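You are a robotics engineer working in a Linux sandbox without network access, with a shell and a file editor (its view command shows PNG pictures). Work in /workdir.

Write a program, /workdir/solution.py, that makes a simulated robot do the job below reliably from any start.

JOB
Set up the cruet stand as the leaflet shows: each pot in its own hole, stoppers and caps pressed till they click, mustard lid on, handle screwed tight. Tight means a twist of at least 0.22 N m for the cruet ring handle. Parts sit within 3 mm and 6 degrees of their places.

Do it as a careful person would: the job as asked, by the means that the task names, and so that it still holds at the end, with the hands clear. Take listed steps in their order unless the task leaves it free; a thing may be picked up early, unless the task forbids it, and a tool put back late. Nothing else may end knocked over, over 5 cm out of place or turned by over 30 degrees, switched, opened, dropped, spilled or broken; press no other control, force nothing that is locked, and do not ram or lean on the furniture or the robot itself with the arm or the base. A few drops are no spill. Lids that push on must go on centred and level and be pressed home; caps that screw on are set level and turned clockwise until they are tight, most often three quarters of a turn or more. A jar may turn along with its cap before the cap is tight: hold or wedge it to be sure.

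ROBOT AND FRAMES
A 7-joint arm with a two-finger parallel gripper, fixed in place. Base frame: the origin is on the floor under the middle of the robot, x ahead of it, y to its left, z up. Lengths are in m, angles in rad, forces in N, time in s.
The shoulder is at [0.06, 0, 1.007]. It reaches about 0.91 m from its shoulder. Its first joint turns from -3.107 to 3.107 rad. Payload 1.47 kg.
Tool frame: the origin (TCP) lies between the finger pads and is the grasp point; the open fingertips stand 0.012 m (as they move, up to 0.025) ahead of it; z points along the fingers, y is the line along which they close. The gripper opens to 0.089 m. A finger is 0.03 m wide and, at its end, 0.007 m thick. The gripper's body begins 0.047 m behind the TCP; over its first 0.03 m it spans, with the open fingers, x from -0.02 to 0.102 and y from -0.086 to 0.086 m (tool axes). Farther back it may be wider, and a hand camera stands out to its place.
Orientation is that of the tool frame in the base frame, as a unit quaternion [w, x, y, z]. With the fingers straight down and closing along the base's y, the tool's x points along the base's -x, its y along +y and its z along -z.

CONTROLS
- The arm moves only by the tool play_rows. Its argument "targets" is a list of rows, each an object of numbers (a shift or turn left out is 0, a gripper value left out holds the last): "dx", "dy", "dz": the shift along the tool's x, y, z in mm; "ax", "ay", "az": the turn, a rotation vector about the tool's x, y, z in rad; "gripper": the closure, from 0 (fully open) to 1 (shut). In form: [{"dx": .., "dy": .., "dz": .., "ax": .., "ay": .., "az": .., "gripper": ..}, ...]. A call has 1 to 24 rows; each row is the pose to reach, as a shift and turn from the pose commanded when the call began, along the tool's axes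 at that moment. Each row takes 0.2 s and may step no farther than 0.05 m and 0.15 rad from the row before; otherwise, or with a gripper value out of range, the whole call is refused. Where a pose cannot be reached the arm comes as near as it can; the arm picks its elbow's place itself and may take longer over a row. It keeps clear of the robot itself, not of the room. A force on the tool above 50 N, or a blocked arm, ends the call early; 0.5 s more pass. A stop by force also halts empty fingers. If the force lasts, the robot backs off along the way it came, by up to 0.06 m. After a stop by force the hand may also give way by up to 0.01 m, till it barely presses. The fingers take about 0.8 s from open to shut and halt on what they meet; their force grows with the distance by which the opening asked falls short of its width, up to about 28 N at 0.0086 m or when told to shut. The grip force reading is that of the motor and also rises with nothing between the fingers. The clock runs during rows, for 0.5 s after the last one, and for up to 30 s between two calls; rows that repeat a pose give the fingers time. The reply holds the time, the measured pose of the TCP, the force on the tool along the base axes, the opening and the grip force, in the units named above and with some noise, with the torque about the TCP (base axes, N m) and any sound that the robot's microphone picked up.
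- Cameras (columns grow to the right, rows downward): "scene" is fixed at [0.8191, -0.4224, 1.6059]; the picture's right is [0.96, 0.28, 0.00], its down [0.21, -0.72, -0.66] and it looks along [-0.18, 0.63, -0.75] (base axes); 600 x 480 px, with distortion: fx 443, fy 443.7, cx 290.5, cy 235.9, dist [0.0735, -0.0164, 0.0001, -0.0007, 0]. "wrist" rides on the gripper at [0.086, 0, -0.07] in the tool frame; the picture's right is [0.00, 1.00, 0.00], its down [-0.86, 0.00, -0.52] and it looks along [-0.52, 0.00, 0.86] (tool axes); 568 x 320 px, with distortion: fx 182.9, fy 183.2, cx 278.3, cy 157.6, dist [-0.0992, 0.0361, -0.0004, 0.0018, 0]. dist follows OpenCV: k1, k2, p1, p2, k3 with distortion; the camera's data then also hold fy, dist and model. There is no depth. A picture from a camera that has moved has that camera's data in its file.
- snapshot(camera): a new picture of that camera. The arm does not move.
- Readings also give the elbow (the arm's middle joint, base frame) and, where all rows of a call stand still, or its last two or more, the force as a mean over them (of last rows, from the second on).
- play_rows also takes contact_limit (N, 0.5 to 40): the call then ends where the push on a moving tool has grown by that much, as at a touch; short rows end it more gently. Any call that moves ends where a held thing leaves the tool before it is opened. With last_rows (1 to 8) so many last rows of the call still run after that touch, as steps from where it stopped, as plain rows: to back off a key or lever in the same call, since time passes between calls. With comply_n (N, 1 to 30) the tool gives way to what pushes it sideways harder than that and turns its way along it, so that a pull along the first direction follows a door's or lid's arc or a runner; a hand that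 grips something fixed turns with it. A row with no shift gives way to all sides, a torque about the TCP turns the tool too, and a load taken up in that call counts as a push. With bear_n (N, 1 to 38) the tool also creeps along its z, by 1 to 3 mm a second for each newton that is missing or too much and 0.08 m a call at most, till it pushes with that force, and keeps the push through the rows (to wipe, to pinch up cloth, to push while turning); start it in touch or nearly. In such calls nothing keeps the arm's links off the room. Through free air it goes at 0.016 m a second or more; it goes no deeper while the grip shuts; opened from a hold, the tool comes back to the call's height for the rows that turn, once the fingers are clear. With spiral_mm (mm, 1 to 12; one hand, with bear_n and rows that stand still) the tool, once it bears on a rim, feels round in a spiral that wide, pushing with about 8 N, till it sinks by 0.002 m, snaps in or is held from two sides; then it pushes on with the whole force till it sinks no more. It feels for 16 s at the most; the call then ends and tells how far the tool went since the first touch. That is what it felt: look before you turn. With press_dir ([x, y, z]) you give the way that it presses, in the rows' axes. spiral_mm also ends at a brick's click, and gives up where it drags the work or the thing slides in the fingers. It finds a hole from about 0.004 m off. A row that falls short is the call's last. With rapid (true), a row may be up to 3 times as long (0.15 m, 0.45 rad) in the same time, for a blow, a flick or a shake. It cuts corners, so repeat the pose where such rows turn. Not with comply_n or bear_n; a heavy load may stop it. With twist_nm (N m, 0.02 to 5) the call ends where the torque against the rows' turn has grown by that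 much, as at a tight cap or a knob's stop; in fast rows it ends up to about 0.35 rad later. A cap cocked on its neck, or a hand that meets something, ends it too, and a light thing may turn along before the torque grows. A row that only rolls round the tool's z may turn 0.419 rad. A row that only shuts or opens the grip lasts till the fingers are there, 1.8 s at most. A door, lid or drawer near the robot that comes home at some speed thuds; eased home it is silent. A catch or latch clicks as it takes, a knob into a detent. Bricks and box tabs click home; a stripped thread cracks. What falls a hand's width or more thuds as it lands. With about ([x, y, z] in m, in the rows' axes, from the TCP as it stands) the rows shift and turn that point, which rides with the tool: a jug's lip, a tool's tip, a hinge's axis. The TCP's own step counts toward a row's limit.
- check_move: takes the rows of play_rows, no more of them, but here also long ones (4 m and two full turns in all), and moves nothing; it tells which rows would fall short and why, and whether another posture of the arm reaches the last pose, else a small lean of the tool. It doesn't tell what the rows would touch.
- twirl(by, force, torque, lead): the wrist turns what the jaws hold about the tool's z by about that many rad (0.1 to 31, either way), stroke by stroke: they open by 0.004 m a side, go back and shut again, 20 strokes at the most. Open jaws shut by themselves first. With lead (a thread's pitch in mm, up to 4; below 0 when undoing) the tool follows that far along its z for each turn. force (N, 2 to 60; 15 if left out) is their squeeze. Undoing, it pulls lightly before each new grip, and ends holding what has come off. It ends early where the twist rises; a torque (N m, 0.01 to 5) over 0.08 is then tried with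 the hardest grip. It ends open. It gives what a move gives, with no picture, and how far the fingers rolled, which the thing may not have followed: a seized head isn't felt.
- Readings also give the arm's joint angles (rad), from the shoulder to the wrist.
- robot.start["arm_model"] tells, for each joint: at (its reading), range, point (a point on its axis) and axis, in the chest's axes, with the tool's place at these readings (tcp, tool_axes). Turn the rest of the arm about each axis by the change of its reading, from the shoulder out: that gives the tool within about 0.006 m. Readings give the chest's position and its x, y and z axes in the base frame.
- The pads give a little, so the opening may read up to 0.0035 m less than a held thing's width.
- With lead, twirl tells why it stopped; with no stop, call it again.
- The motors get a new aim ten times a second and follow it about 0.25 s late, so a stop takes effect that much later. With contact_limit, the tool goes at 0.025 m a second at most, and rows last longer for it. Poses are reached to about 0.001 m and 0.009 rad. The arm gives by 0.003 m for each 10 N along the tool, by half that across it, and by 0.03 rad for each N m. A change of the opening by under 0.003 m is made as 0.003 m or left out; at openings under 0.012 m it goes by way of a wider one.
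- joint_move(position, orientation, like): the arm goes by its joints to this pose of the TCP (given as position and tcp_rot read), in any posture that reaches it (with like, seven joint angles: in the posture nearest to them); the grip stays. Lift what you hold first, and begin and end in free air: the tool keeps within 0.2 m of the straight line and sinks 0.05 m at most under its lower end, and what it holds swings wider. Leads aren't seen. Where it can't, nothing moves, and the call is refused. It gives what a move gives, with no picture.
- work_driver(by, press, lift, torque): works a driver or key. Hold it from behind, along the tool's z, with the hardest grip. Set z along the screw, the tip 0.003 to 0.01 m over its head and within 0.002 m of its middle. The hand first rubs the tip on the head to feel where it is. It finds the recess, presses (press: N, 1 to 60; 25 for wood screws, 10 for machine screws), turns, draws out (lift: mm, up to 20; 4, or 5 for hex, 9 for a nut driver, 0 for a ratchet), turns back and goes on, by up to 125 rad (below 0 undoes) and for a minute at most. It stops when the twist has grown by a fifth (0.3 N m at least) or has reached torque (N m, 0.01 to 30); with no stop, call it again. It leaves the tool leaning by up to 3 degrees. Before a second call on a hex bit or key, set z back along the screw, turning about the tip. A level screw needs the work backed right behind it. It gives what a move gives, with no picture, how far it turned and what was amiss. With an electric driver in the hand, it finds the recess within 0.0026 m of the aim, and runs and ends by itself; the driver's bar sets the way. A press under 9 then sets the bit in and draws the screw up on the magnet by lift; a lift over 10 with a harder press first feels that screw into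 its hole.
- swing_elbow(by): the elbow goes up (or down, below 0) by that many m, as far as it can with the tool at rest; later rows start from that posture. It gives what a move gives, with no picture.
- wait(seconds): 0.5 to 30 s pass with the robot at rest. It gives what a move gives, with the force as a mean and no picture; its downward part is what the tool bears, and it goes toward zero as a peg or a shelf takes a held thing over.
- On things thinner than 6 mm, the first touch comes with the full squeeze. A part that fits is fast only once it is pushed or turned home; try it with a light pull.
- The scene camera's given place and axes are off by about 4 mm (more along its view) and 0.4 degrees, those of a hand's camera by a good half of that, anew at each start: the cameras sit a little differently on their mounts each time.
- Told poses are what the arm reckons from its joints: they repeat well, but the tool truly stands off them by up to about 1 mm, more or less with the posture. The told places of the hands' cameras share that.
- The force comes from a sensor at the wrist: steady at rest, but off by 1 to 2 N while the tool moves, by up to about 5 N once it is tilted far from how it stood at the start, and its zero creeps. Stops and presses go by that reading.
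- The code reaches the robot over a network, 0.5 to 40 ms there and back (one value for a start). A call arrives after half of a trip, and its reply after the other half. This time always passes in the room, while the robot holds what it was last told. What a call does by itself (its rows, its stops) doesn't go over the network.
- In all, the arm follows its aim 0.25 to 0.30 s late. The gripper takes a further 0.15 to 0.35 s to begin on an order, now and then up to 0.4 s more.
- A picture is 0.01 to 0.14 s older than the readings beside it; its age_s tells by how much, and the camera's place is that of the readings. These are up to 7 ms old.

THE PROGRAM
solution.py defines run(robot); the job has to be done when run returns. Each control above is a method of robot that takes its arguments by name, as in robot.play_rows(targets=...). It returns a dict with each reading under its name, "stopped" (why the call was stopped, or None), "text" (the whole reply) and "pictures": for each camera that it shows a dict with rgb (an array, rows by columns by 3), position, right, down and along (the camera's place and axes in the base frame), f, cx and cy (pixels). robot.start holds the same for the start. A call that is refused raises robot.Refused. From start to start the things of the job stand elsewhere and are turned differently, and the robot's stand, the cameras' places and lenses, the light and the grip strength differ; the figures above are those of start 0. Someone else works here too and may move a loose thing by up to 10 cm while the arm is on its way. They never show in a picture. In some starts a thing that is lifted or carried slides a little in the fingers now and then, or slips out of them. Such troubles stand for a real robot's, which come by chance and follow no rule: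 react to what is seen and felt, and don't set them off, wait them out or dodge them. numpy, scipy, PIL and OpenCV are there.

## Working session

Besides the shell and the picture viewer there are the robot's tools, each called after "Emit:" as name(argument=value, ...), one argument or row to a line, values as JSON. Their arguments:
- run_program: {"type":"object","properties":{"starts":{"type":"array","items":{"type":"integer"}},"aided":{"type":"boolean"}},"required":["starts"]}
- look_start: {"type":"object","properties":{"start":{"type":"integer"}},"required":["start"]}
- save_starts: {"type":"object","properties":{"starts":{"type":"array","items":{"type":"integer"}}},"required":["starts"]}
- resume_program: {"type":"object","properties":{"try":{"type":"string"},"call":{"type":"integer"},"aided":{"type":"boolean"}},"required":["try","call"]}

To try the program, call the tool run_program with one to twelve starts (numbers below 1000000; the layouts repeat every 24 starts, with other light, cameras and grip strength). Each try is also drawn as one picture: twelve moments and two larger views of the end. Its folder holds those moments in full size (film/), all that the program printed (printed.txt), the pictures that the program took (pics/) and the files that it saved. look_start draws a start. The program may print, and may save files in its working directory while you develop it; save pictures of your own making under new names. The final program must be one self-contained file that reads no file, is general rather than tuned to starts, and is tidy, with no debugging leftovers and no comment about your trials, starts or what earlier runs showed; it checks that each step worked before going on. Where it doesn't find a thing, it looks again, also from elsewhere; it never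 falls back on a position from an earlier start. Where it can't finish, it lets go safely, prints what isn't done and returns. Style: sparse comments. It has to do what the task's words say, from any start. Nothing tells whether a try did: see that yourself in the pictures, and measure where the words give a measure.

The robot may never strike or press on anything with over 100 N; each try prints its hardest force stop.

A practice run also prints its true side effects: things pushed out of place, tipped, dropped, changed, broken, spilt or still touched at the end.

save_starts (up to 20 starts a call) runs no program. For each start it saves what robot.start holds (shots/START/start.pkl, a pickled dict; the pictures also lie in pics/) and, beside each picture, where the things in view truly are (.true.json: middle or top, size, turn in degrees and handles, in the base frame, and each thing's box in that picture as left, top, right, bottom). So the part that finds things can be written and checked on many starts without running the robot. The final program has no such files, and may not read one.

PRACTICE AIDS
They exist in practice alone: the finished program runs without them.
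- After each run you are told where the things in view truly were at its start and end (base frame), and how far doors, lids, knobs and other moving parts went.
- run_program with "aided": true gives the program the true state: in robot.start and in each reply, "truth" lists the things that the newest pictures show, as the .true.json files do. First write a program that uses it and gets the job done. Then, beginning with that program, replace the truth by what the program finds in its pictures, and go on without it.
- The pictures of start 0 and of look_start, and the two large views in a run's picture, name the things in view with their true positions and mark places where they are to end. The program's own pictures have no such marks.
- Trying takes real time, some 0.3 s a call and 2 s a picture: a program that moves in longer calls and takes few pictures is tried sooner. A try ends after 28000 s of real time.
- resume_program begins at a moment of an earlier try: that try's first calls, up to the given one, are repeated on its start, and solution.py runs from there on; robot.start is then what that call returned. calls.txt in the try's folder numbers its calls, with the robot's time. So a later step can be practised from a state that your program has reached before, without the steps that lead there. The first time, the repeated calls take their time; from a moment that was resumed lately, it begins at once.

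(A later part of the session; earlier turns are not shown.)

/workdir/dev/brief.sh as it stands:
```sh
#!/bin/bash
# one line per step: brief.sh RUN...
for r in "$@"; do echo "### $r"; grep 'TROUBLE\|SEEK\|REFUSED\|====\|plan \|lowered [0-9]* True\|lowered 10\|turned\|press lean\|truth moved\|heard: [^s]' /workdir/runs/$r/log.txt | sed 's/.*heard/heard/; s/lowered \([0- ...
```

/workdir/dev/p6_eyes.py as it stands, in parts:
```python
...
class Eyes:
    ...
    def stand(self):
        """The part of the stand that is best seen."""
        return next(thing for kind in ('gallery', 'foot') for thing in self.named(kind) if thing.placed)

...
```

Emit:
run_program(
  starts=[329,304,307,311,306,303,309,308],
  aided=true,
)

```text
start 329: the program ran to its end; ended at 955 s after 697 calls; force stops 0; side effects: none; picture: runs/028_start329/film.png
truly, at the start (base frame, m): cruet stand foot middle [0.484, 0.46, 0.789], turned -132.0 degrees; cruet spacer sleeve middle [0.651, 0.047, 0.762], turned 152.0 degrees; cruet gallery plate middle [0.711, 0.246, 0.771], turned -45.0 degrees; stoneware oil cruet middle [0.224, 0.711, 0.805], turned 163.0 degrees; stoneware vinegar cruet middle [0.392, 0.653, 0.805], turned 140.0 degrees; china salt pot middle [0.469, 0.575, 0.77], turned -139.0 degrees; china pepper pot middle [0.235, 0.43, 0.78], turned 86.0 degrees; stoneware mustard pot middle [0.644, 0.116, 0.775], turned -140.0 degrees; mustard pot lid middle [0.494, 0.169, 0.759], turned -131.0 degrees; cruet stopper middle [0.176, 0.613, 0.762], turned -63.0 degrees; cruet stopper middle [0.108, 0.612, 0.762], turned -62.0 degrees; shaker cap middle [0.15, 0.515, 0.757], turned -146.0 degrees; shaker cap middle [0.313, 0.522, 0.757], turned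 -174.0 degrees; cruet ring handle middle [0.544, 0.126, 0.754], turned 84.0 degrees
truly, at the end (base frame, m): cruet stand foot middle [0.493, 0.46, 0.789], turned -138.0 degrees; cruet gallery plate middle [0.492, 0.461, 0.805], turned -139.0 degrees; stoneware oil cruet middle [0.557, 0.475, 0.819], turned 168.0 degrees; stoneware vinegar cruet middle [0.47, 0.398, 0.819], turned 45.0 degrees; china salt pot middle [0.519, 0.531, 0.794], turned -72.0 degrees; china pepper pot middle [0.42, 0.442, 0.794], turned 160.0 degrees; mustard pot lid middle [0.47, 0.488, 0.823], turned -152.0 degrees; cruet stopper middle [0.557, 0.475, 0.879], turned 158.0 degrees; cruet stopper middle [0.47, 0.398, 0.879], turned 113.0 degrees; shaker cap middle [0.519, 0.531, 0.827], turned 26.0 degrees; shaker cap middle [0.42, 0.442, 0.827], turned -148.0 degrees; cruet ring handle middle [0.493, 0.46, 0.883], turned 22.0 degrees; cruet gallery board middle [0.67, 0.204, 0.75], turned -45.0 degrees
The cruet stand is set up.

start 304: the program ran to its end; ended at 953 s after 694 calls; force stops 0; side effects: none; picture: runs/028_start304/film.png
truly, at the start (base frame, m): cruet stand foot middle [0.452, 0.345, 0.789], turned -43.0 degrees; cruet spacer sleeve middle [0.57, -0.051, 0.754], turned -78.0 degrees; cruet gallery plate middle [0.649, 0.181, 0.771], turned -44.0 degrees; stoneware oil cruet middle [0.413, 0.6, 0.797], turned -161.0 degrees; stoneware vinegar cruet middle [0.306, 0.614, 0.805], turned 43.0 degrees; china salt pot middle [0.055, 0.525, 0.78], turned -93.0 degrees; china pepper pot middle [0.327, 0.397, 0.767], turned -120.0 degrees; stoneware mustard pot middle [0.563, 0.119, 0.775], turned -58.0 degrees; mustard pot lid middle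 [0.339, 0.186, 0.754], turned 33.0 degrees; cruet stopper middle [0.343, 0.487, 0.762], turned 85.0 degrees; cruet stopper middle [0.061, 0.644, 0.754], turned 128.0 degrees; shaker cap middle [0.168, 0.362, 0.755], turned -44.0 degrees; shaker cap middle [0.173, 0.488, 0.757], turned 87.0 degrees; cruet ring handle middle [0.475, 0.087, 0.754], turned -164.0 degrees; cruet pot board middle [0.202, 0.534, 0.751], turned -45.0 degrees
truly, at the end (base frame, m): cruet stand foot middle [0.453, 0.345, 0.789], turned -43.0 degrees; cruet gallery plate middle [0.452, 0.343, 0.805], turned -43.0 degrees; stoneware oil cruet middle [0.43, 0.405, 0.819], turned 173.0 degrees; stoneware vinegar cruet middle [0.516, 0.327, 0.819], turned 77.0 degrees; china salt pot middle [0.379, 0.362, 0.794], turned 28.0 degrees; china pepper pot middle [0.478, 0.273, 0.794], turned -92.0 degrees; stoneware mustard pot middle [0.428, 0.316, 0.789], turned -116.0 degrees; mustard pot lid middle [0.428, 0.315, 0.823], turned -25.0 degrees; cruet stopper middle [0.516, 0.327, 0.879], turned 147.0 degrees; cruet stopper middle [0.43, 0.405, 0.879], turned 147.0 degrees; shaker cap middle [0.379, 0.362, 0.827], turned 107.0 degrees; shaker cap middle [0.478, 0.273, 0.827], turned 148.0 degrees; cruet ring handle middle [0.453, 0.345, 0.883], turned 64.0 degrees; cruet pot board middle [0.202, 0.534, 0.751], turned -45.0 degrees
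The cruet stand is set up.

start 307: the program ran to its end; ended at 2213 s after 1715 calls; force stops 0; side effects: none; picture: runs/028_start307/film.png
truly, at the start (base frame, m): cruet stand foot middle [0.598, 0.312, 0.789], turned -48.0 degrees; cruet spacer sleeve middle [0.783, -0.097, 0.762], turned 67.0 degrees; cruet gallery plate middle [0.811, 0.064, 0.771], turned -49.0 degrees; stoneware oil cruet middle [0.392, 0.58, 0.805], turned -78.0 degrees; stoneware vinegar cruet middle [0.544, 0.59, 0.763], turned -41.0 degrees; china salt pot middle [0.526, 0.414, 0.768], turned -130.0 degrees; china pepper pot middle [0.355, 0.288, 0.78], turned -108.0 degrees; stoneware mustard pot middle [0.739, -0.026, 0.775], turned -49.0 degrees; mustard pot lid middle [0.628, 0.096, 0.759], turned -41.0 degrees; cruet stopper middle [0.31, 0.533, 0.762], turned -54.0 degrees; cruet stopper middle [0.258, 0.585, 0.754], turned 150.0 degrees; shaker cap middle [0.185, 0.433, 0.757], turned -134.0 degrees; shaker cap middle [0.421, 0.415, 0.757], turned 99.0 degrees; cruet ring handle middle [0.583, 0.015, 0.754], turned 2.0 degrees
truly, at the end (base frame, m): cruet stand foot middle [0.598, 0.312, 0.789], turned -48.0 degrees; cruet gallery plate middle [0.597, 0.311, 0.805], turned -51.0 degrees; stoneware oil cruet middle [0.585, 0.376, 0.819], turned -67.0 degrees; stoneware vinegar cruet middle [0.658, 0.287, 0.819], turned 9.0 degrees; china salt pot middle [0.528, 0.34, 0.794], turned -79.0 degrees; china pepper pot middle [0.613, 0.238, 0.794], turned 142.0 degrees; stoneware mustard pot middle [0.569, 0.287, 0.789], turned -52.0 degrees; mustard pot lid middle [0.569, 0.288, 0.823], turned 34.0 degrees; cruet stopper middle [0.658, 0.287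, 0.879], turned 17.0 degrees; cruet stopper middle [0.585, 0.376, 0.879], turned 155.0 degrees; shaker cap middle [0.528, 0.34, 0.827], turned 27.0 degrees; shaker cap middle [0.613, 0.238, 0.827], turned 79.0 degrees; cruet ring handle middle [0.583, 0.015, 0.754], turned 2.0 degrees; cruet pot board middle [0.343, 0.463, 0.751], turned -45.0 degrees
Stopped because the stopper on the oil does not stay in place. Not done: the stopper on the oil, the handle on the gallery.

start 311: the program ran to its end; ended at 939 s after 655 calls; force stops 0; side effects: none; picture: runs/028_start311/film.png
truly, at the start (base frame, m): cruet stand foot middle [0.559, 0.177, 0.789], turned -47.0 degrees; cruet spacer sleeve middle [0.703, -0.144, 0.762], turned 39.0 degrees; cruet gallery plate middle [0.822, -0.064, 0.766], turned 120.0 degrees; stoneware oil cruet middle [0.364, 0.589, 0.764], turned -45.0 degrees; stoneware vinegar cruet middle [0.45, 0.371, 0.805], turned -144.0 degrees; china salt pot middle [0.232, 0.456, 0.78], turned -72.0 degrees; china pepper pot middle [0.377, 0.308, 0.78], turned -96.0 degrees; stoneware mustard pot middle [0.749, -0.228, 0.771], turned 54.0 degrees; mustard pot lid middle [0.605, -0.065, 0.762], turned 100.0 degrees; cruet stopper middle [0.306, 0.301, 0.762], turned 20.0 degrees; cruet stopper middle [0.366, 0.129, 0.752], turned -134.0 degrees; shaker cap middle [0.277, 0.241, 0.757], turned 127.0 degrees; shaker cap middle [0.121, 0.375, 0.755], turned 165.0 degrees; cruet ring handle middle [0.453, 0.058, 0.749], turned -58.0 degrees; cruet pot board middle [0.299, 0.352, 0.751], turned -45.0 degrees
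truly, at the end (base frame, m): cruet stand foot middle [0.559, 0.177, 0.789], turned -47.0 degrees; cruet gallery plate middle [0.558, 0.175, 0.805], turned -48.0 degrees; stoneware oil cruet middle [0.542, 0.24, 0.819], turned -179.0 degrees; stoneware vinegar cruet middle [0.621, 0.153, 0.819], turned -118.0 degrees; china salt pot middle [0.488, 0.201, 0.794], turned -151.0 degrees; china pepper pot middle [0.576, 0.103, 0.794], turned -99.0 degrees; stoneware mustard pot middle [0.53, 0.15, 0.789], turned -54.0 degrees; mustard pot lid middle [0.53, 0.151, 0.823], turned -128.0 degrees; cruet stopper middle [0.621, 0.153, 0.879], turned 167.0 degrees; cruet stopper middle [0.542, 0.24, 0.879], turned 79.0 degrees; shaker cap middle [0.488, 0.201, 0.827], turned 116.0 degrees; shaker cap middle [0.576, 0.103, 0.827], turned 15.0 degrees; cruet ring handle middle [0.559, 0.177, 0.883], turned 110.0 degrees; cruet pot board middle [0.299, 0.352, 0.751], turned -45.0 degrees
The cruet stand is set up.

start 306: the program ran to its end; ended at 1053 s after 732 calls; force stops 0; side effects: none; picture: runs/028_start306/film.png
truly, at the start (base frame, m): cruet stand foot middle [0.498, 0.397, 0.789], turned -49.0 degrees; cruet spacer sleeve middle [0.606, 0.005, 0.762], turned 38.0 degrees; cruet gallery plate middle [0.68, 0.201, 0.771], turned -45.0 degrees; stoneware oil cruet middle [0.312, 0.779, 0.763], turned 134.0 degrees; stoneware vinegar cruet middle [0.425, 0.689, 0.763], turned -38.0 degrees; china salt pot middle [0.335, 0.506, 0.78], turned -148.0 degrees; china pepper pot middle [0.127, 0.52, 0.78], turned -139.0 degrees; stoneware mustard pot middle [0.665, -0.03, 0.771], turned 23.0 degrees; mustard pot lid middle [0.553, 0.144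, 0.762], turned -40.0 degrees; cruet stopper middle [0.199, 0.485, 0.762], turned 43.0 degrees; cruet stopper middle [0.451, 0.538, 0.754], turned 126.0 degrees; shaker cap middle [0.194, 0.575, 0.757], turned 103.0 degrees; shaker cap middle [0.15, 0.665, 0.757], turned -125.0 degrees; cruet ring handle middle [0.478, 0.199, 0.754], turned 11.0 degrees; cruet pot board middle [0.233, 0.562, 0.751], turned -42.0 degrees; cruet gallery board middle [0.638, 0.159, 0.75], turned -45.0 degrees
truly, at the end (base frame, m): cruet stand foot middle [0.497, 0.395, 0.789], turned -49.0 degrees; cruet gallery plate middle [0.496, 0.394, 0.805], turned -49.0 degrees; stoneware oil cruet middle [0.482, 0.459, 0.819], turned 163.0 degrees; stoneware vinegar cruet middle [0.557, 0.372, 0.819], turned -4.0 degrees; china salt pot middle [0.427, 0.422, 0.794], turned -92.0 degrees; china pepper pot middle [0.513, 0.321, 0.794], turned -129.0 degrees; stoneware mustard pot middle [0.467, 0.37, 0.789], turned 64.0 degrees; mustard pot lid middle [0.468, 0.37, 0.823], turned 50.0 degrees; cruet stopper middle [0.557, 0.372, 0.879], turned 22.0 degrees; cruet stopper middle [0.482, 0.459, 0.879], turned 40.0 degrees; shaker cap middle [0.427, 0.422, 0.827], turned -137.0 degrees; shaker cap middle [0.513, 0.321, 0.827], turned -61.0 degrees; cruet ring handle middle [0.497, 0.395, 0.883], turned 83.0 degrees; cruet pot board middle [0.233, 0.562, 0.751], turned -42.0 degrees
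The cruet stand is set up.

start 303: the program ran to its end; ended at 919 s after 645 calls; force stops 0; side effects: none; picture: runs/028_start303/film.png
truly, at the start (base frame, m): cruet stand foot middle [0.481, 0.401, 0.789], turned -63.0 degrees; cruet spacer sleeve middle [0.734, 0.021, 0.753], turned -134.0 degrees; cruet gallery plate middle [0.726, 0.192, 0.77], turned 133.0 degrees; stoneware oil cruet middle [0.304, 0.706, 0.805], turned -105.0 degrees; stoneware vinegar cruet middle [0.369, 0.602, 0.805], turned 75.0 degrees; china salt pot middle [0.176, 0.672, 0.78], turned 95.0 degrees; china pepper pot middle [0.24, 0.505, 0.78], turned 177.0 degrees; stoneware mustard pot middle [0.655, 0.059, 0.775], turned -55.0 degrees; mustard pot lid middle [0.389, 0.195, 0.754], turned -85.0 degrees; cruet stopper middle [0.218, 0.438, 0.762], turned 137.0 degrees; cruet stopper middle [0.036, 0.654, 0.752], turned -142.0 degrees; shaker cap middle [0.132, 0.62, 0.757], turned 43.0 degrees; shaker cap middle [0.321, 0.526, 0.757], turned -51.0 degrees; cruet ring handle middle [0.502, 0.091, 0.755], turned 30.0 degrees; cruet gallery board middle [0.641, 0.159, 0.75], turned -44.0 degrees
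truly, at the end (base frame, m): cruet stand foot middle [0.481, 0.401, 0.789], turned -63.0 degrees; cruet gallery plate middle [0.48, 0.4, 0.805], turned -63.0 degrees; stoneware oil cruet middle [0.481, 0.466, 0.819], turned -115.0 degrees; stoneware vinegar cruet middle [0.535, 0.363, 0.819], turned 103.0 degrees; china salt pot middle [0.419, 0.442, 0.794], turned 169.0 degrees; china pepper pot middle [0.48, 0.325, 0.794], turned -21.0 degrees; stoneware mustard pot middle [0.447, 0.382, 0.789], turned -72.0 degrees; mustard pot lid middle [0.447, 0.382, 0.823], turned -24.0 degrees; cruet stopper middle [0.535, 0.363, 0.879], turned 164.0 degrees; cruet stopper middle [0.481, 0.466, 0.879], turned -55.0 degrees; shaker cap middle [0.419, 0.442, 0.827], turned 87.0 degrees; shaker cap middle [0.48, 0.325, 0.827], turned 127.0 degrees; cruet ring handle middle [0.481, 0.401, 0.883], turned -143.0 degrees; cruet gallery board middle [0.641, 0.159, 0.75], turned -44.0 degrees; cruet stand leaflet middle [0.821, 0.395, 0.873], turned -47.0 degrees
The cruet stand is set up.

start 309: the program ran to its end; ended at 886 s after 651 calls; force stops 0; side effects: none; picture: runs/028_start309/film.png
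truly, at the start (base frame, m): cruet stand foot middle [0.406, 0.311, 0.789], turned 37.0 degrees; cruet spacer sleeve middle [0.536, -0.113, 0.753], turned -51.0 degrees; cruet gallery plate middle [0.648, 0.113, 0.77], turned -57.0 degrees; stoneware oil cruet middle [0.335, 0.617, 0.797], turned 137.0 degrees; stoneware vinegar cruet middle [0.042, 0.67, 0.763], turned -131.0 degrees; china salt pot middle [-0.017, 0.563, 0.757], turned 44.0 degrees; china pepper pot middle [0.249, 0.436, 0.78], turned 111.0 degrees; stoneware mustard pot middle [0.57, -0.024, 0.775], turned -127.0 degrees; mustard pot lid middle [0.521, 0.195, 0.762], turned -135.0 degrees; cruet stopper middle [0.357, 0.501, 0.762], turned -26.0 degrees; cruet stopper middle [0.076, 0.467, 0.762], turned 20.0 degrees; shaker cap middle [-0.017, 0.467, 0.754], turned -169.0 degrees; shaker cap middle [0.212, 0.399, 0.757], turned -132.0 degrees; cruet ring handle middle [0.57, 0.243, 0.756], turned -103.0 degrees; cruet pot board middle [0.166, 0.498, 0.751], turned -45.0 degrees
truly, at the end (base frame, m): cruet stand foot middle [0.406, 0.311, 0.789], turned 37.0 degrees; cruet gallery plate middle [0.407, 0.31, 0.805], turned 36.0 degrees; stoneware oil cruet middle [0.343, 0.301, 0.819], turned 143.0 degrees; stoneware vinegar cruet middle [0.436, 0.37, 0.819], turned 6.0 degrees; china salt pot middle [0.375, 0.244, 0.794], turned -59.0 degrees; china pepper pot middle [0.481, 0.322, 0.794], turned -58.0 degrees; stoneware mustard pot middle [0.43, 0.28, 0.789], turned -135.0 degrees; mustard pot lid middle [0.43, 0.281, 0.823], turned 90.0 degrees; cruet stopper middle [0.436, 0.37, 0.879], turned 137.0 degrees; cruet stopper middle [0.343, 0.301, 0.879], turned 131.0 degrees; shaker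 cap middle [0.481, 0.322, 0.827], turned 93.0 degrees; shaker cap middle [0.375, 0.244, 0.827], turned 93.0 degrees; cruet ring handle middle [0.406, 0.311, 0.883], turned -172.0 degrees; cruet gallery board middle [0.57, 0.088, 0.75], turned -44.0 degrees; cruet stand leaflet middle [0.74, 0.321, 0.873], turned -43.0 degrees
The cruet stand is set up.

start 308: the program ran to its end; ended at 857 s after 591 calls; force stops 0; side effects: none; picture: runs/028_start308/film.png
truly, at the start (base frame, m): cruet stand foot middle [0.562, 0.343, 0.789], turned -42.0 degrees; cruet spacer sleeve middle [0.665, 0.049, 0.762], turned 116.0 degrees; cruet gallery plate middle [0.739, 0.136, 0.771], turned -44.0 degrees; stoneware oil cruet middle [0.223, 0.723, 0.763], turned 46.0 degrees; stoneware vinegar cruet middle [0.443, 0.5, 0.805], turned 107.0 degrees; china salt pot middle [0.371, 0.423, 0.78], turned -171.0 degrees; china pepper pot middle [0.285, 0.368, 0.78], turned 159.0 degrees; stoneware mustard pot middle [0.717, -0.108, 0.771], turned -132.0 degrees; mustard pot lid middle [0.625, 0.097, 0.762], turned 79.0 degrees; cruet stopper middle [0.17, 0.469, 0.762], turned -113.0 degrees; cruet stopper middle [0.258, 0.453, 0.762], turned 3.0 degrees; shaker cap middle [0.121, 0.497, 0.755], turned -81.0 degrees; shaker cap middle [0.151, 0.548, 0.754], turned -133.0 degrees; cruet ring handle middle [0.547, 0.125, 0.754], turned 104.0 degrees; cruet gallery board middle [0.698, 0.095, 0.75], turned -44.0 degrees
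truly, at the end (base frame, m): cruet stand foot middle [0.562, 0.343, 0.789], turned -42.0 degrees; cruet gallery plate middle [0.56, 0.342, 0.805], turned -42.0 degrees; stoneware oil cruet middle [0.539, 0.404, 0.819], turned -107.0 degrees; stoneware vinegar cruet middle [0.54, 0.337, 0.854], turned 59.0 degrees; china salt pot middle [0.489, 0.361, 0.794], turned 86.0 degrees; china pepper pot middle [0.586, 0.272, 0.794], turned 164.0 degrees; stoneware mustard pot middle [0.536, 0.314, 0.789], turned 155.0 degrees; mustard pot lid middle [0.535, 0.313, 0.823], turned -14.0 degrees; cruet stopper middle [0.17, 0.469, 0.762], turned -113.0 degrees; cruet stopper middle [0.489, 0.369, 0.847], turned -106.0 degrees; shaker cap middle [0.489, 0.361, 0.827], turned -168.0 degrees; shaker cap middle [0.586, 0.272, 0.827], turned 158.0 degrees; cruet ring handle middle [0.547, 0.125, 0.754], turned 104.0 degrees; cruet gallery board middle [0.698, 0.095, 0.75], turned -44.0 degrees; cruet stand leaflet middle [0.887, 0.293, 0.873], turned -47.0 degrees
Stopped because the stopper is not where it was. Not done: the stopper on the vinegar, the stopper on the oil, the handle on the gallery.
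```

```bash
cd /workdir
W=700 bash dev/brief.sh 028_start329 028_start304 028_start311 028_start306 028_start303 028_start309; echo; grep -v '^    \.' runs/028_start307/log.txt | awk '/===== the stopper on the vinegar/{p=1} p' | head -70 | cut -c1-150
```

```text
### 028_start329
 sleeve: gallery: | L100 [-0.55 1.43 -0.732] mustard: pepper: salt: lid: cap: cap: vinegar: oil: |TROUBLE the oil slipped out  stopper: stopper: handle: | p 6.6 best 6.6  | turned 3.86

### 028_start304
 sleeve: gallery: mustard: pepper: salt: lid: cap: cap: vinegar: oil: stopper: | press stopper: | p inf best 15.5 staged | p 9.8 best 7.7 staged handle: | p 8.8 best 8.1 staged | p 6.1 best 6.1  | turned 4.01

### 028_start311
 sleeve: gallery: mustard: pepper: salt: lid: cap: cap: vinegar: oil: |TROUBLE there is no place to look from  stopper: stopper: | p inf best 12.2 staged | p 9.8 best 9.8  handle: | p 5.8 best 5.8  | turned 4.00

### 028_start306
 sleeve: | L100 [ 0.849 -0.585 54.492] gallery: | L100 [-0.503 -1.165 26.334] mustard: | L100 [-0.269 0.257 26.704] pepper: salt: lid: cap: cap: vinegar: | p inf best 9.3 staged | p 6.9 best 6.9  | L100 [ 0.519 0.752 -0.172] |TROUBLE there is no place to look from  oil: | p inf best 8.3 staged stopper: stopper: | p inf best 15.5 staged | p 9.5 best 7.8 staged handle: | p 4.2 best 4.2  | L100 [-0.611 -1.03 8.982] | turned 3.87

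### 028_start303
 sleeve: | p 4.7 best 4.7  gallery: |SEEK gallery mustard: pepper: salt: lid: cap: cap: vinegar: oil: stopper: stopper: | L100 [ 1.903 -0.157 11.122] handle: | p 5.5 best 5.5  |TROUBLE there is no place to look from  | turned 3.90

### 028_start309
 sleeve: | L100 [ 0.538 -0.706 -0.547] gallery: mustard: pepper: |SEEK pepper salt: | p 4.5 best 4.5  | L100 [-0.159 0.043 0.073] lid: cap: cap: vinegar: |TROUBLE there is no place to look from  oil: stopper: | press stopper: handle: | p 7.9 best 7.0 staged | p 4.8 best 4.8  | L100 [ 0.792 -0.821 18.641] | turned 4.11


========= the stopper on the vinegar
  examine stopper 0.87 lead 0.29 [0.83 0.85] ERR [-0.3  0.2  0.5] tilt 0/0
  off seat [-348.475  243.175 -116.535] tilt 0
  plan stopper direct 2.6 best 2.6 
  grasp lean 0 tilt 0 hold [ 6.     0.    39.779] opening 44 away [-0. -0.  1.] j7 1.9
  confirm 0.83 0.83 shift 0.3
  confirmed ERR [-0.4  0.2  0.6] tilt 0/0
  hold [ 5.607  0.    39.13 ] lean 0.1
  in hand firm 0.65 [0.6 0.1 0.1] -0.3 slid 0.64 [0.1 0.  0.2] -0.1 prior ERR [-0.3  1.1  1.2] tilt 0/0
  insert lean -0 tilt 0 hold [ 6.296  0.058 39.255] opening 44 away [-0.  0.  1.] j7 -0.0
  in hand firm 0.74 [-0.4 -0.   0.4] 0.4 slid 0.74 [-0.6 -0.   0.7] 0.3 prior ERR [-0.9 -0.3  0.3] tilt 0/0
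  stand gallery 0.92 0.92 shift 0.4 ERR [-1.1  0.4  0. ] tilt 0/0 yaw -0.2
  host moved [-0.166 -0.443 -0.145] ERR [-0.3  0.5 -0.1] tilt 0/0
  in hand firm 0.77 [ 0.3 -0.  -0. ] 0.0 slid 0.77 [-0.2 -0.   0.5] -0.1 prior ERR [-0.9  0.2  0.5] tilt 0/0
  stand gallery 0.92 0.92 shift 0.4 ERR [-0.9  0.2  0. ] tilt 0/0 yaw -0.1
  hold [ 6.06   0.002 39.559] lean 0.2
  lowered 5 0 left [0.955 0.343 1.672] [-1.1 -0.8  4.1]
  examine stopper 0.83 lead 0.24 [0.85 0.69] ERR [0.1 1.  0.8] tilt 0/0
  stand gallery 0.92 0.92 shift 0.4 ERR [-0.8  0.5  0. ] tilt 0/0 yaw -0.2
  off seat [0.051 0.261 0.861] tilt 0
========= the stopper on the oil
  examine stopper 0.79 lead 0.19 [0.75 0.77] ERR [ 0.2 -0.3  0.4] tilt 0/0
  off seat [-322.42   208.981 -124.615] tilt 0
  plan stopper direct 2.4 best 2.4 
  grasp lean 0 tilt 0 hold [-6.    -0.    39.779] opening 44 away [-0.  0.  1.] j7 -2.9
  confirm 0.72 0.73 shift 0.5
  confirmed ERR [ 0.1 -0.2  0.4] tilt 0/0
  hold [-5.971  0.    39.987] lean -0.2
  in hand firm 0.67 [0.3 0.1 0.4] -0.1 slid 0.67 [-0.   0.1  0.7] -0.0 prior ERR [-0.   0.1  0.1] tilt 0/0
  insert lean -0 tilt 0 hold [-5.684  0.096 40.35 ] opening 44 away [-0.  0.  1.] j7 2.7
  in hand firm 0.66 [-0.1 -0.  -0.1] 0.4 slid 0.67 [-0.3 -0.   0.2] 0.2 prior ERR [-0.2 -0.2  0.7] tilt 0/0
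  stand gallery 0.95 0.95 shift 0.2 ERR [-0.6  0.5  0. ] tilt 0/0 yaw -0.1
  host moved [-0.028  0.569  0.244] ERR [-0.2  0.3  0.3] tilt 0/0
  in hand firm 0.75 [ 0. -0.  0.] 0.1 slid 0.76 [-0.2  0.   0.3] -0.2 prior ERR [ 0.2  0.2 -0.2] tilt 1/0
  stand gallery 0.95 0.95 shift 0.1 ERR [-0.6  0.6  0. ] tilt 0/0 yaw -0.1
  hold [-5.906  0.048 40.29 ] lean 0.2
  lowered 5 0 left [0.522 0.767 1.307] [-0.3 -0.9  4.6]
  examine stopper 0.71 lead 0.17 [0.82 0.48] ERR [-0.4 -0.5  0.4] tilt 0/0
  examine stopper 0.86 lead 0.19 [0.87 0.84] ERR [-0.2 -0.1  0.8] tilt 12/0
  stand gallery 0.92 0.92 shift 0.6 ERR [-0.4  0.2  0. ] tilt 0/0 yaw -0.2
  off seat [0.963 2.495 0.83 ] tilt 12
  press lean 0 tilt 0 hold [-0.     0.    58.359] opening 20 away [ 0. -0.  1.] j7 2.5
  confirm 0.85 0.86 shift 0.7
  confirmed ERR [-0.6 -2.1  4.1] tilt 11/0
  examine stopper 0.70 lead 0.15 [0.77 0.46] ERR [ 0.2  0.6 -0.2] tilt 0/0
  examine stopper 0.85 lead 0.23 [0.79 0.8 ] ERR [-0.1 -0.1  0.2] tilt 0/0
  stand gallery 0.94 0.94 shift 0.5 ERR [-0.9  0.3  0. ] tilt 0/0 yaw -0.2
  off seat [ 0.325 -0.092 -0.077] tilt 0
  press lean 0 tilt 0 hold [-0.     0.    58.359] opening 20 away [0. 0. 1.] j7 -2.0
  confirm 0.64 0.69 shift 2.3
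  confirmed ERR [-1.9 -0.1  0.4] tilt 0/0
  examine stopper 0.84 lead 0.23 [0.75 0.83] ERR [-0.2  0.6  0.5] tilt 0/0
  stand gallery 0.93 0.93 shift 0.4 ERR [-0.5  0.5  0. ] tilt 0/0 yaw -0.2
  off seat [-0.162  0.359  0.176] tilt 0
  press lean 0 tilt 0 hold [-0.     0.    58.359] opening 20 away [ 0. -0.  1.] j7 2.2
  confirm 0.83 0.84 shift 0.9
  confirmed ERR [-0.2  0.   0.9] tilt 0/0
  examine stopper 0.77 lead 0.18 [0.82 0.6 ] ERR [0.2 1.  0.1] tilt 0/0
  stand gallery 0.91 0.91 shift 0.5 ERR [-0.4  0.9  0. ] tilt 0/0 yaw -0.3
  off seat [-0.001  0.343 -0.228] tilt 0
  press lean 0 tilt 0 hold [-0.     0.    58.359] opening 20 away [ 0. -0.  1.] j7 2.7
  confirm 0.73 0.82 shift 2.1
  confirmed ERR [-0.9 -0.3  0. ] tilt 0/0
  examine stopper 0.74 lead 0.16 [0.78 0.56] ERR [ 0.4 -0.  -0.2] tilt 0/0
  stand gallery 0.90 0.90 shift 0.9 ERR [-0.6  0.1  0. ] tilt 0/0 yaw -0.3
  off seat [ 0.435  0.119 -0.437] tilt 0
  press lean 0 tilt 0 hold [-0.     0.    58.359] opening 20 away [0. 0. 1.] j7 -1.7
  confirm 0.71 0.72 shift 1.2
  confirmed ERR [-0.1 -0.7  0.4] tilt 0/0
  examine stopper 0.87 lead 0.27 [0.8  0.85] ERR [-1.3 -0.3  0.7] tilt 0/0
```

```bash
cd /workdir; grep -v '^    \.' runs/028_start308/log.txt | awk '/===== the vinegar on/{p=1} p' | head -75 | cut -c1-150
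```

```text
========= the vinegar on the gallery
  examine vinegar 0.97 lead 0.33 [0.94 0.95] ERR [ 1.1 -1.   0.3] tilt 0/0
  off seat [-180.805  173.239  -13.656] tilt 0
  plan vinegar direct 1.2 best 1.2 
  grasp lean 0 tilt 0 hold [-0.     0.    76.154] opening 67 away [-0. -0.  1.] j7 -0.9
  confirm 0.92 0.94 shift 1.1
  confirmed ERR [ 1.1 -0.9  0.2] tilt 0/0
  hold [ 0.082  0.    76.32 ] lean -0.0
  in hand firm 0.91 [ 0.4 -0.   0.5] 0.0 slid 0.91 [ 0.  -0.1  0.8] -0.2 prior ERR [ 1.3 -0.6  0.7] tilt 0/0
  insert lean 0 tilt 0 hold [ 0.398 -0.027 76.771] opening 68 away [ 0. -0.  1.] j7 -0.6
  in hand firm 0.91 [-0.  -0.1 -0.1] -0.2 slid 0.91 [-0.3 -0.2  0.3] -0.2 prior ERR [ 1.6 -1.6 -0.3] tilt 0/0
  stand gallery 0.94 0.94 shift 0.5 ERR [-0.  -1.2 -0. ] tilt 0/0 yaw 0.2
  in hand firm 0.88 [ 0.   0.  -0.2] -0.2 slid 0.88 [-0.3 -0.  -0.1] -0.1 prior ERR [ 0.7 -1.3  0.1] tilt 0/0
  stand gallery 0.94 0.94 shift 0.3 ERR [ 0.2 -1.1 -0. ] tilt 0/0 yaw 0.3
  hold [ 0.76  -0.086 76.526] lean -0.4
  lowered 5 0 left [-0.031  0.501  0.514] [-2.  -1.3  4.5]
  examine vinegar 0.97 lead 0.24 [0.93 0.94] ERR [ 0.  -0.7  0.1] tilt 0/0
  stand gallery 0.92 0.93 shift 0.3 ERR [ 0.1 -1.  -0. ] tilt 0/0 yaw 0.1
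  off seat [ 1.02  -0.085  0.109] tilt 0
========= the oil on the gallery
  examine oil 0.96 lead 0.35 [0.96 0.93] ERR [ 1.2 -0.9  0.5] tilt 91/90
  off seat [-273.125  280.092    2.115] tilt 91
  plan oil direct 4.7 best 4.7 
  grasp lean 80 tilt 18 hold [-55.003  -0.     23.737] opening 67 away [-0.2 -0.2  1. ] j7 -0.8
  confirm 0.93 0.94 shift 1.2
  confirmed ERR [ 1.2 -0.7  0.1] tilt 91/90
  hold [-54.508   0.     23.749] lean 79.8
  in hand firm 0.96 [ 0.6 -0.1 -0.1] -0.7 slid 0.96 [ 0.2 -0.2  0.3] -0.3 prior ERR [ 2.2 -0.9  0.7] tilt 91/90
  insert lean 79 tilt 79 hold [-53.789  -0.152  24.282] opening 57 away [-0.7  0.7  0.2] j7 2.3
  in hand firm 0.85 [-0.2  0.1  0.3] 0.3 slid 0.85 [-0.2  0.   0. ] 0.4 prior ERR [ 1.  -1.1  0.6] tilt 0/0
  stand gallery 0.70 0.72 shift 0.9 ERR [ 0.8 -0.7 -0. ] tilt 0/0 yaw -0.0
  in hand firm 0.86 [-0.   0.1 -0.1] 0.2 slid 0.86 [ 0.1  0.1 -0.3] 0.3 prior ERR [ 0.8 -1.7  0.1] tilt 0/0
  stand gallery 0.85 0.86 shift 1.2 ERR [ 1.5 -1.4 -0. ] tilt 0/0 yaw -0.2
  hold [-54.142   0.025  23.988] lean 79.6
  lowered 5 0 left [-0.581  0.789 -0.433] [-1.7 -0.4  4.1]
  examine oil 0.94 lead 0.23 [0.85 0.94] ERR [ 0.  -0.7  0.5] tilt 0/0
  stand gallery 0.92 0.91 shift 1.4 ERR [ 0.3 -1.2 -0. ] tilt 0/0 yaw -0.3
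  off seat [ 0.726 -0.478  0.546] tilt 0
========= the stopper on the vinegar
  examine stopper 0.79 lead 0.24 [0.81 0.73] ERR [ 0.1 -0.6 -0.1] tilt 0/0
  off seat [-367.974  127.835 -117.06 ] tilt 0
  plan stopper direct 2.5 best 2.5 
  grasp lean 0 tilt 0 hold [ 6.     0.    39.779] opening 44 away [-0.  0.  1.] j7 -2.5
  confirm 0.80 0.80 shift 0.7
  confirmed ERR [ 0.3 -0.7 -0. ] tilt 0/0
  hold [ 5.832  0.    39.823] lean -0.3
  in hand firm 0.66 [-0.3 -0.2  0.1] 0.1 slid 0.66 [-0.1 -0.2 -0.1] 0.0 prior ERR [ 0.4 -0.9 -0.2] tilt 0/0
  insert lean -0 tilt 0 hold [ 5.553 -0.165 39.891] opening 44 away [-0.  0.  1.] j7 0.0
  in hand firm 0.68 [-0.3  0.1  0. ] 0.1 slid 0.68 [ 0.2  0.1 -0.4] -0.1 prior ERR [ 1.  -0.9  0.1] tilt 0/0
  stand gallery 0.91 0.91 shift 0.6 ERR [-0.2 -1.4 -0. ] tilt 0/0 yaw -0.4
  host moved [ 0.66   0.537 -0.117] ERR [ 1.2 -1.2 -0.2] tilt 0/0
  in hand firm 0.70 [ 0.4 -0.1 -0.1] 0.2 slid 0.70 [ 0.5 -0.1 -0.2] -0.1 prior ERR [ 0.5 -1.2  0.6] tilt 1/0
  stand gallery 0.93 0.93 shift 0.4 ERR [ 0.  -1.6 -0. ] tilt 0/0 yaw -0.4
  hold [ 5.665 -0.115 39.803] lean 0.1
  lowered 5 0 left [ 1.277  0.271 11.16 ] [-0.1  0.   0.4]
  lowered 10 0 left [ 2.577  0.771 11.36 ] [0.  0.  0.1]
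  lowered 5 4 left [ 1.177  0.771 11.36 ] [0.  0.2 0. ]
  lowered 5 6 left [-5.023  4.171 11.06 ] [ 0.1 -0.6  1.1]
  insert lean 0 tilt 0 hold [ 5.665 -0.115 39.803] opening 44 away [ 0. -0.  1.] j7 0.0
  in hand firm 0.69 [-0.6  0.1 -0.2] -0.1 slid 0.69 [ 0.   0.1 -0.8] -0.3 prior ERR [ 1.8 -0.8  0. ] tilt 0/3
  stand gallery 0.91 0.92 shift 1.0 ERR [ 0.9 -1.  -0. ] tilt 0/0 yaw -0.3
  host moved [-1.015  0.568  0.097] ERR [ 0.3 -1.  -0.1] tilt 0/0
  in hand firm 0.73 [ 0.2 -0.1 -0.1] 0.3 slid 0.73 [ 0.6 -0.1 -0.5] -0.1 prior ERR [ 0.8 -0.6 -0.2] tilt 0/3
  stand gallery 0.92 0.93 shift 0.7 ERR [ 0.8 -0.7 -0. ] tilt 0/0 yaw -0.1
  hold [ 5.236 -0.112 39.549] lean 0.3
  lowered 5 0 left [0.5   0.451 1.54 ] [-0.6  0.   4.2]
  examine stopper 0.79 lead 0.16 [0.82 0.76] ERR [0.4 0.2 0.9] tilt 20/0
  stand gallery 0.94 0.94 shift 0.5 ERR [ 0.4 -0.6 -0. ] tilt 0/0 yaw 0.0
  off seat [-0.781  5.091  1.746] tilt 20
  plan stopper direct 4.4 best 4.4 
  grasp lean 0 tilt 20 hold [ 6.     0.    39.779] opening 44 away [0. 0. 1.] j7 -1.6
  confirm 0.79 0.79 shift 0.4
  confirmed ERR [0.5 0.  0.5] tilt 18/0
  hold [ 5.926  0.    39.449] lean 0.2
  in hand firm 0.76 [ 0.5 -0.1  1.1] 0.9 slid 0.77 [-1.2 -0.2  3.3] 0.1 prior ERR [0.8 0.  0.4] tilt 18/0
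```

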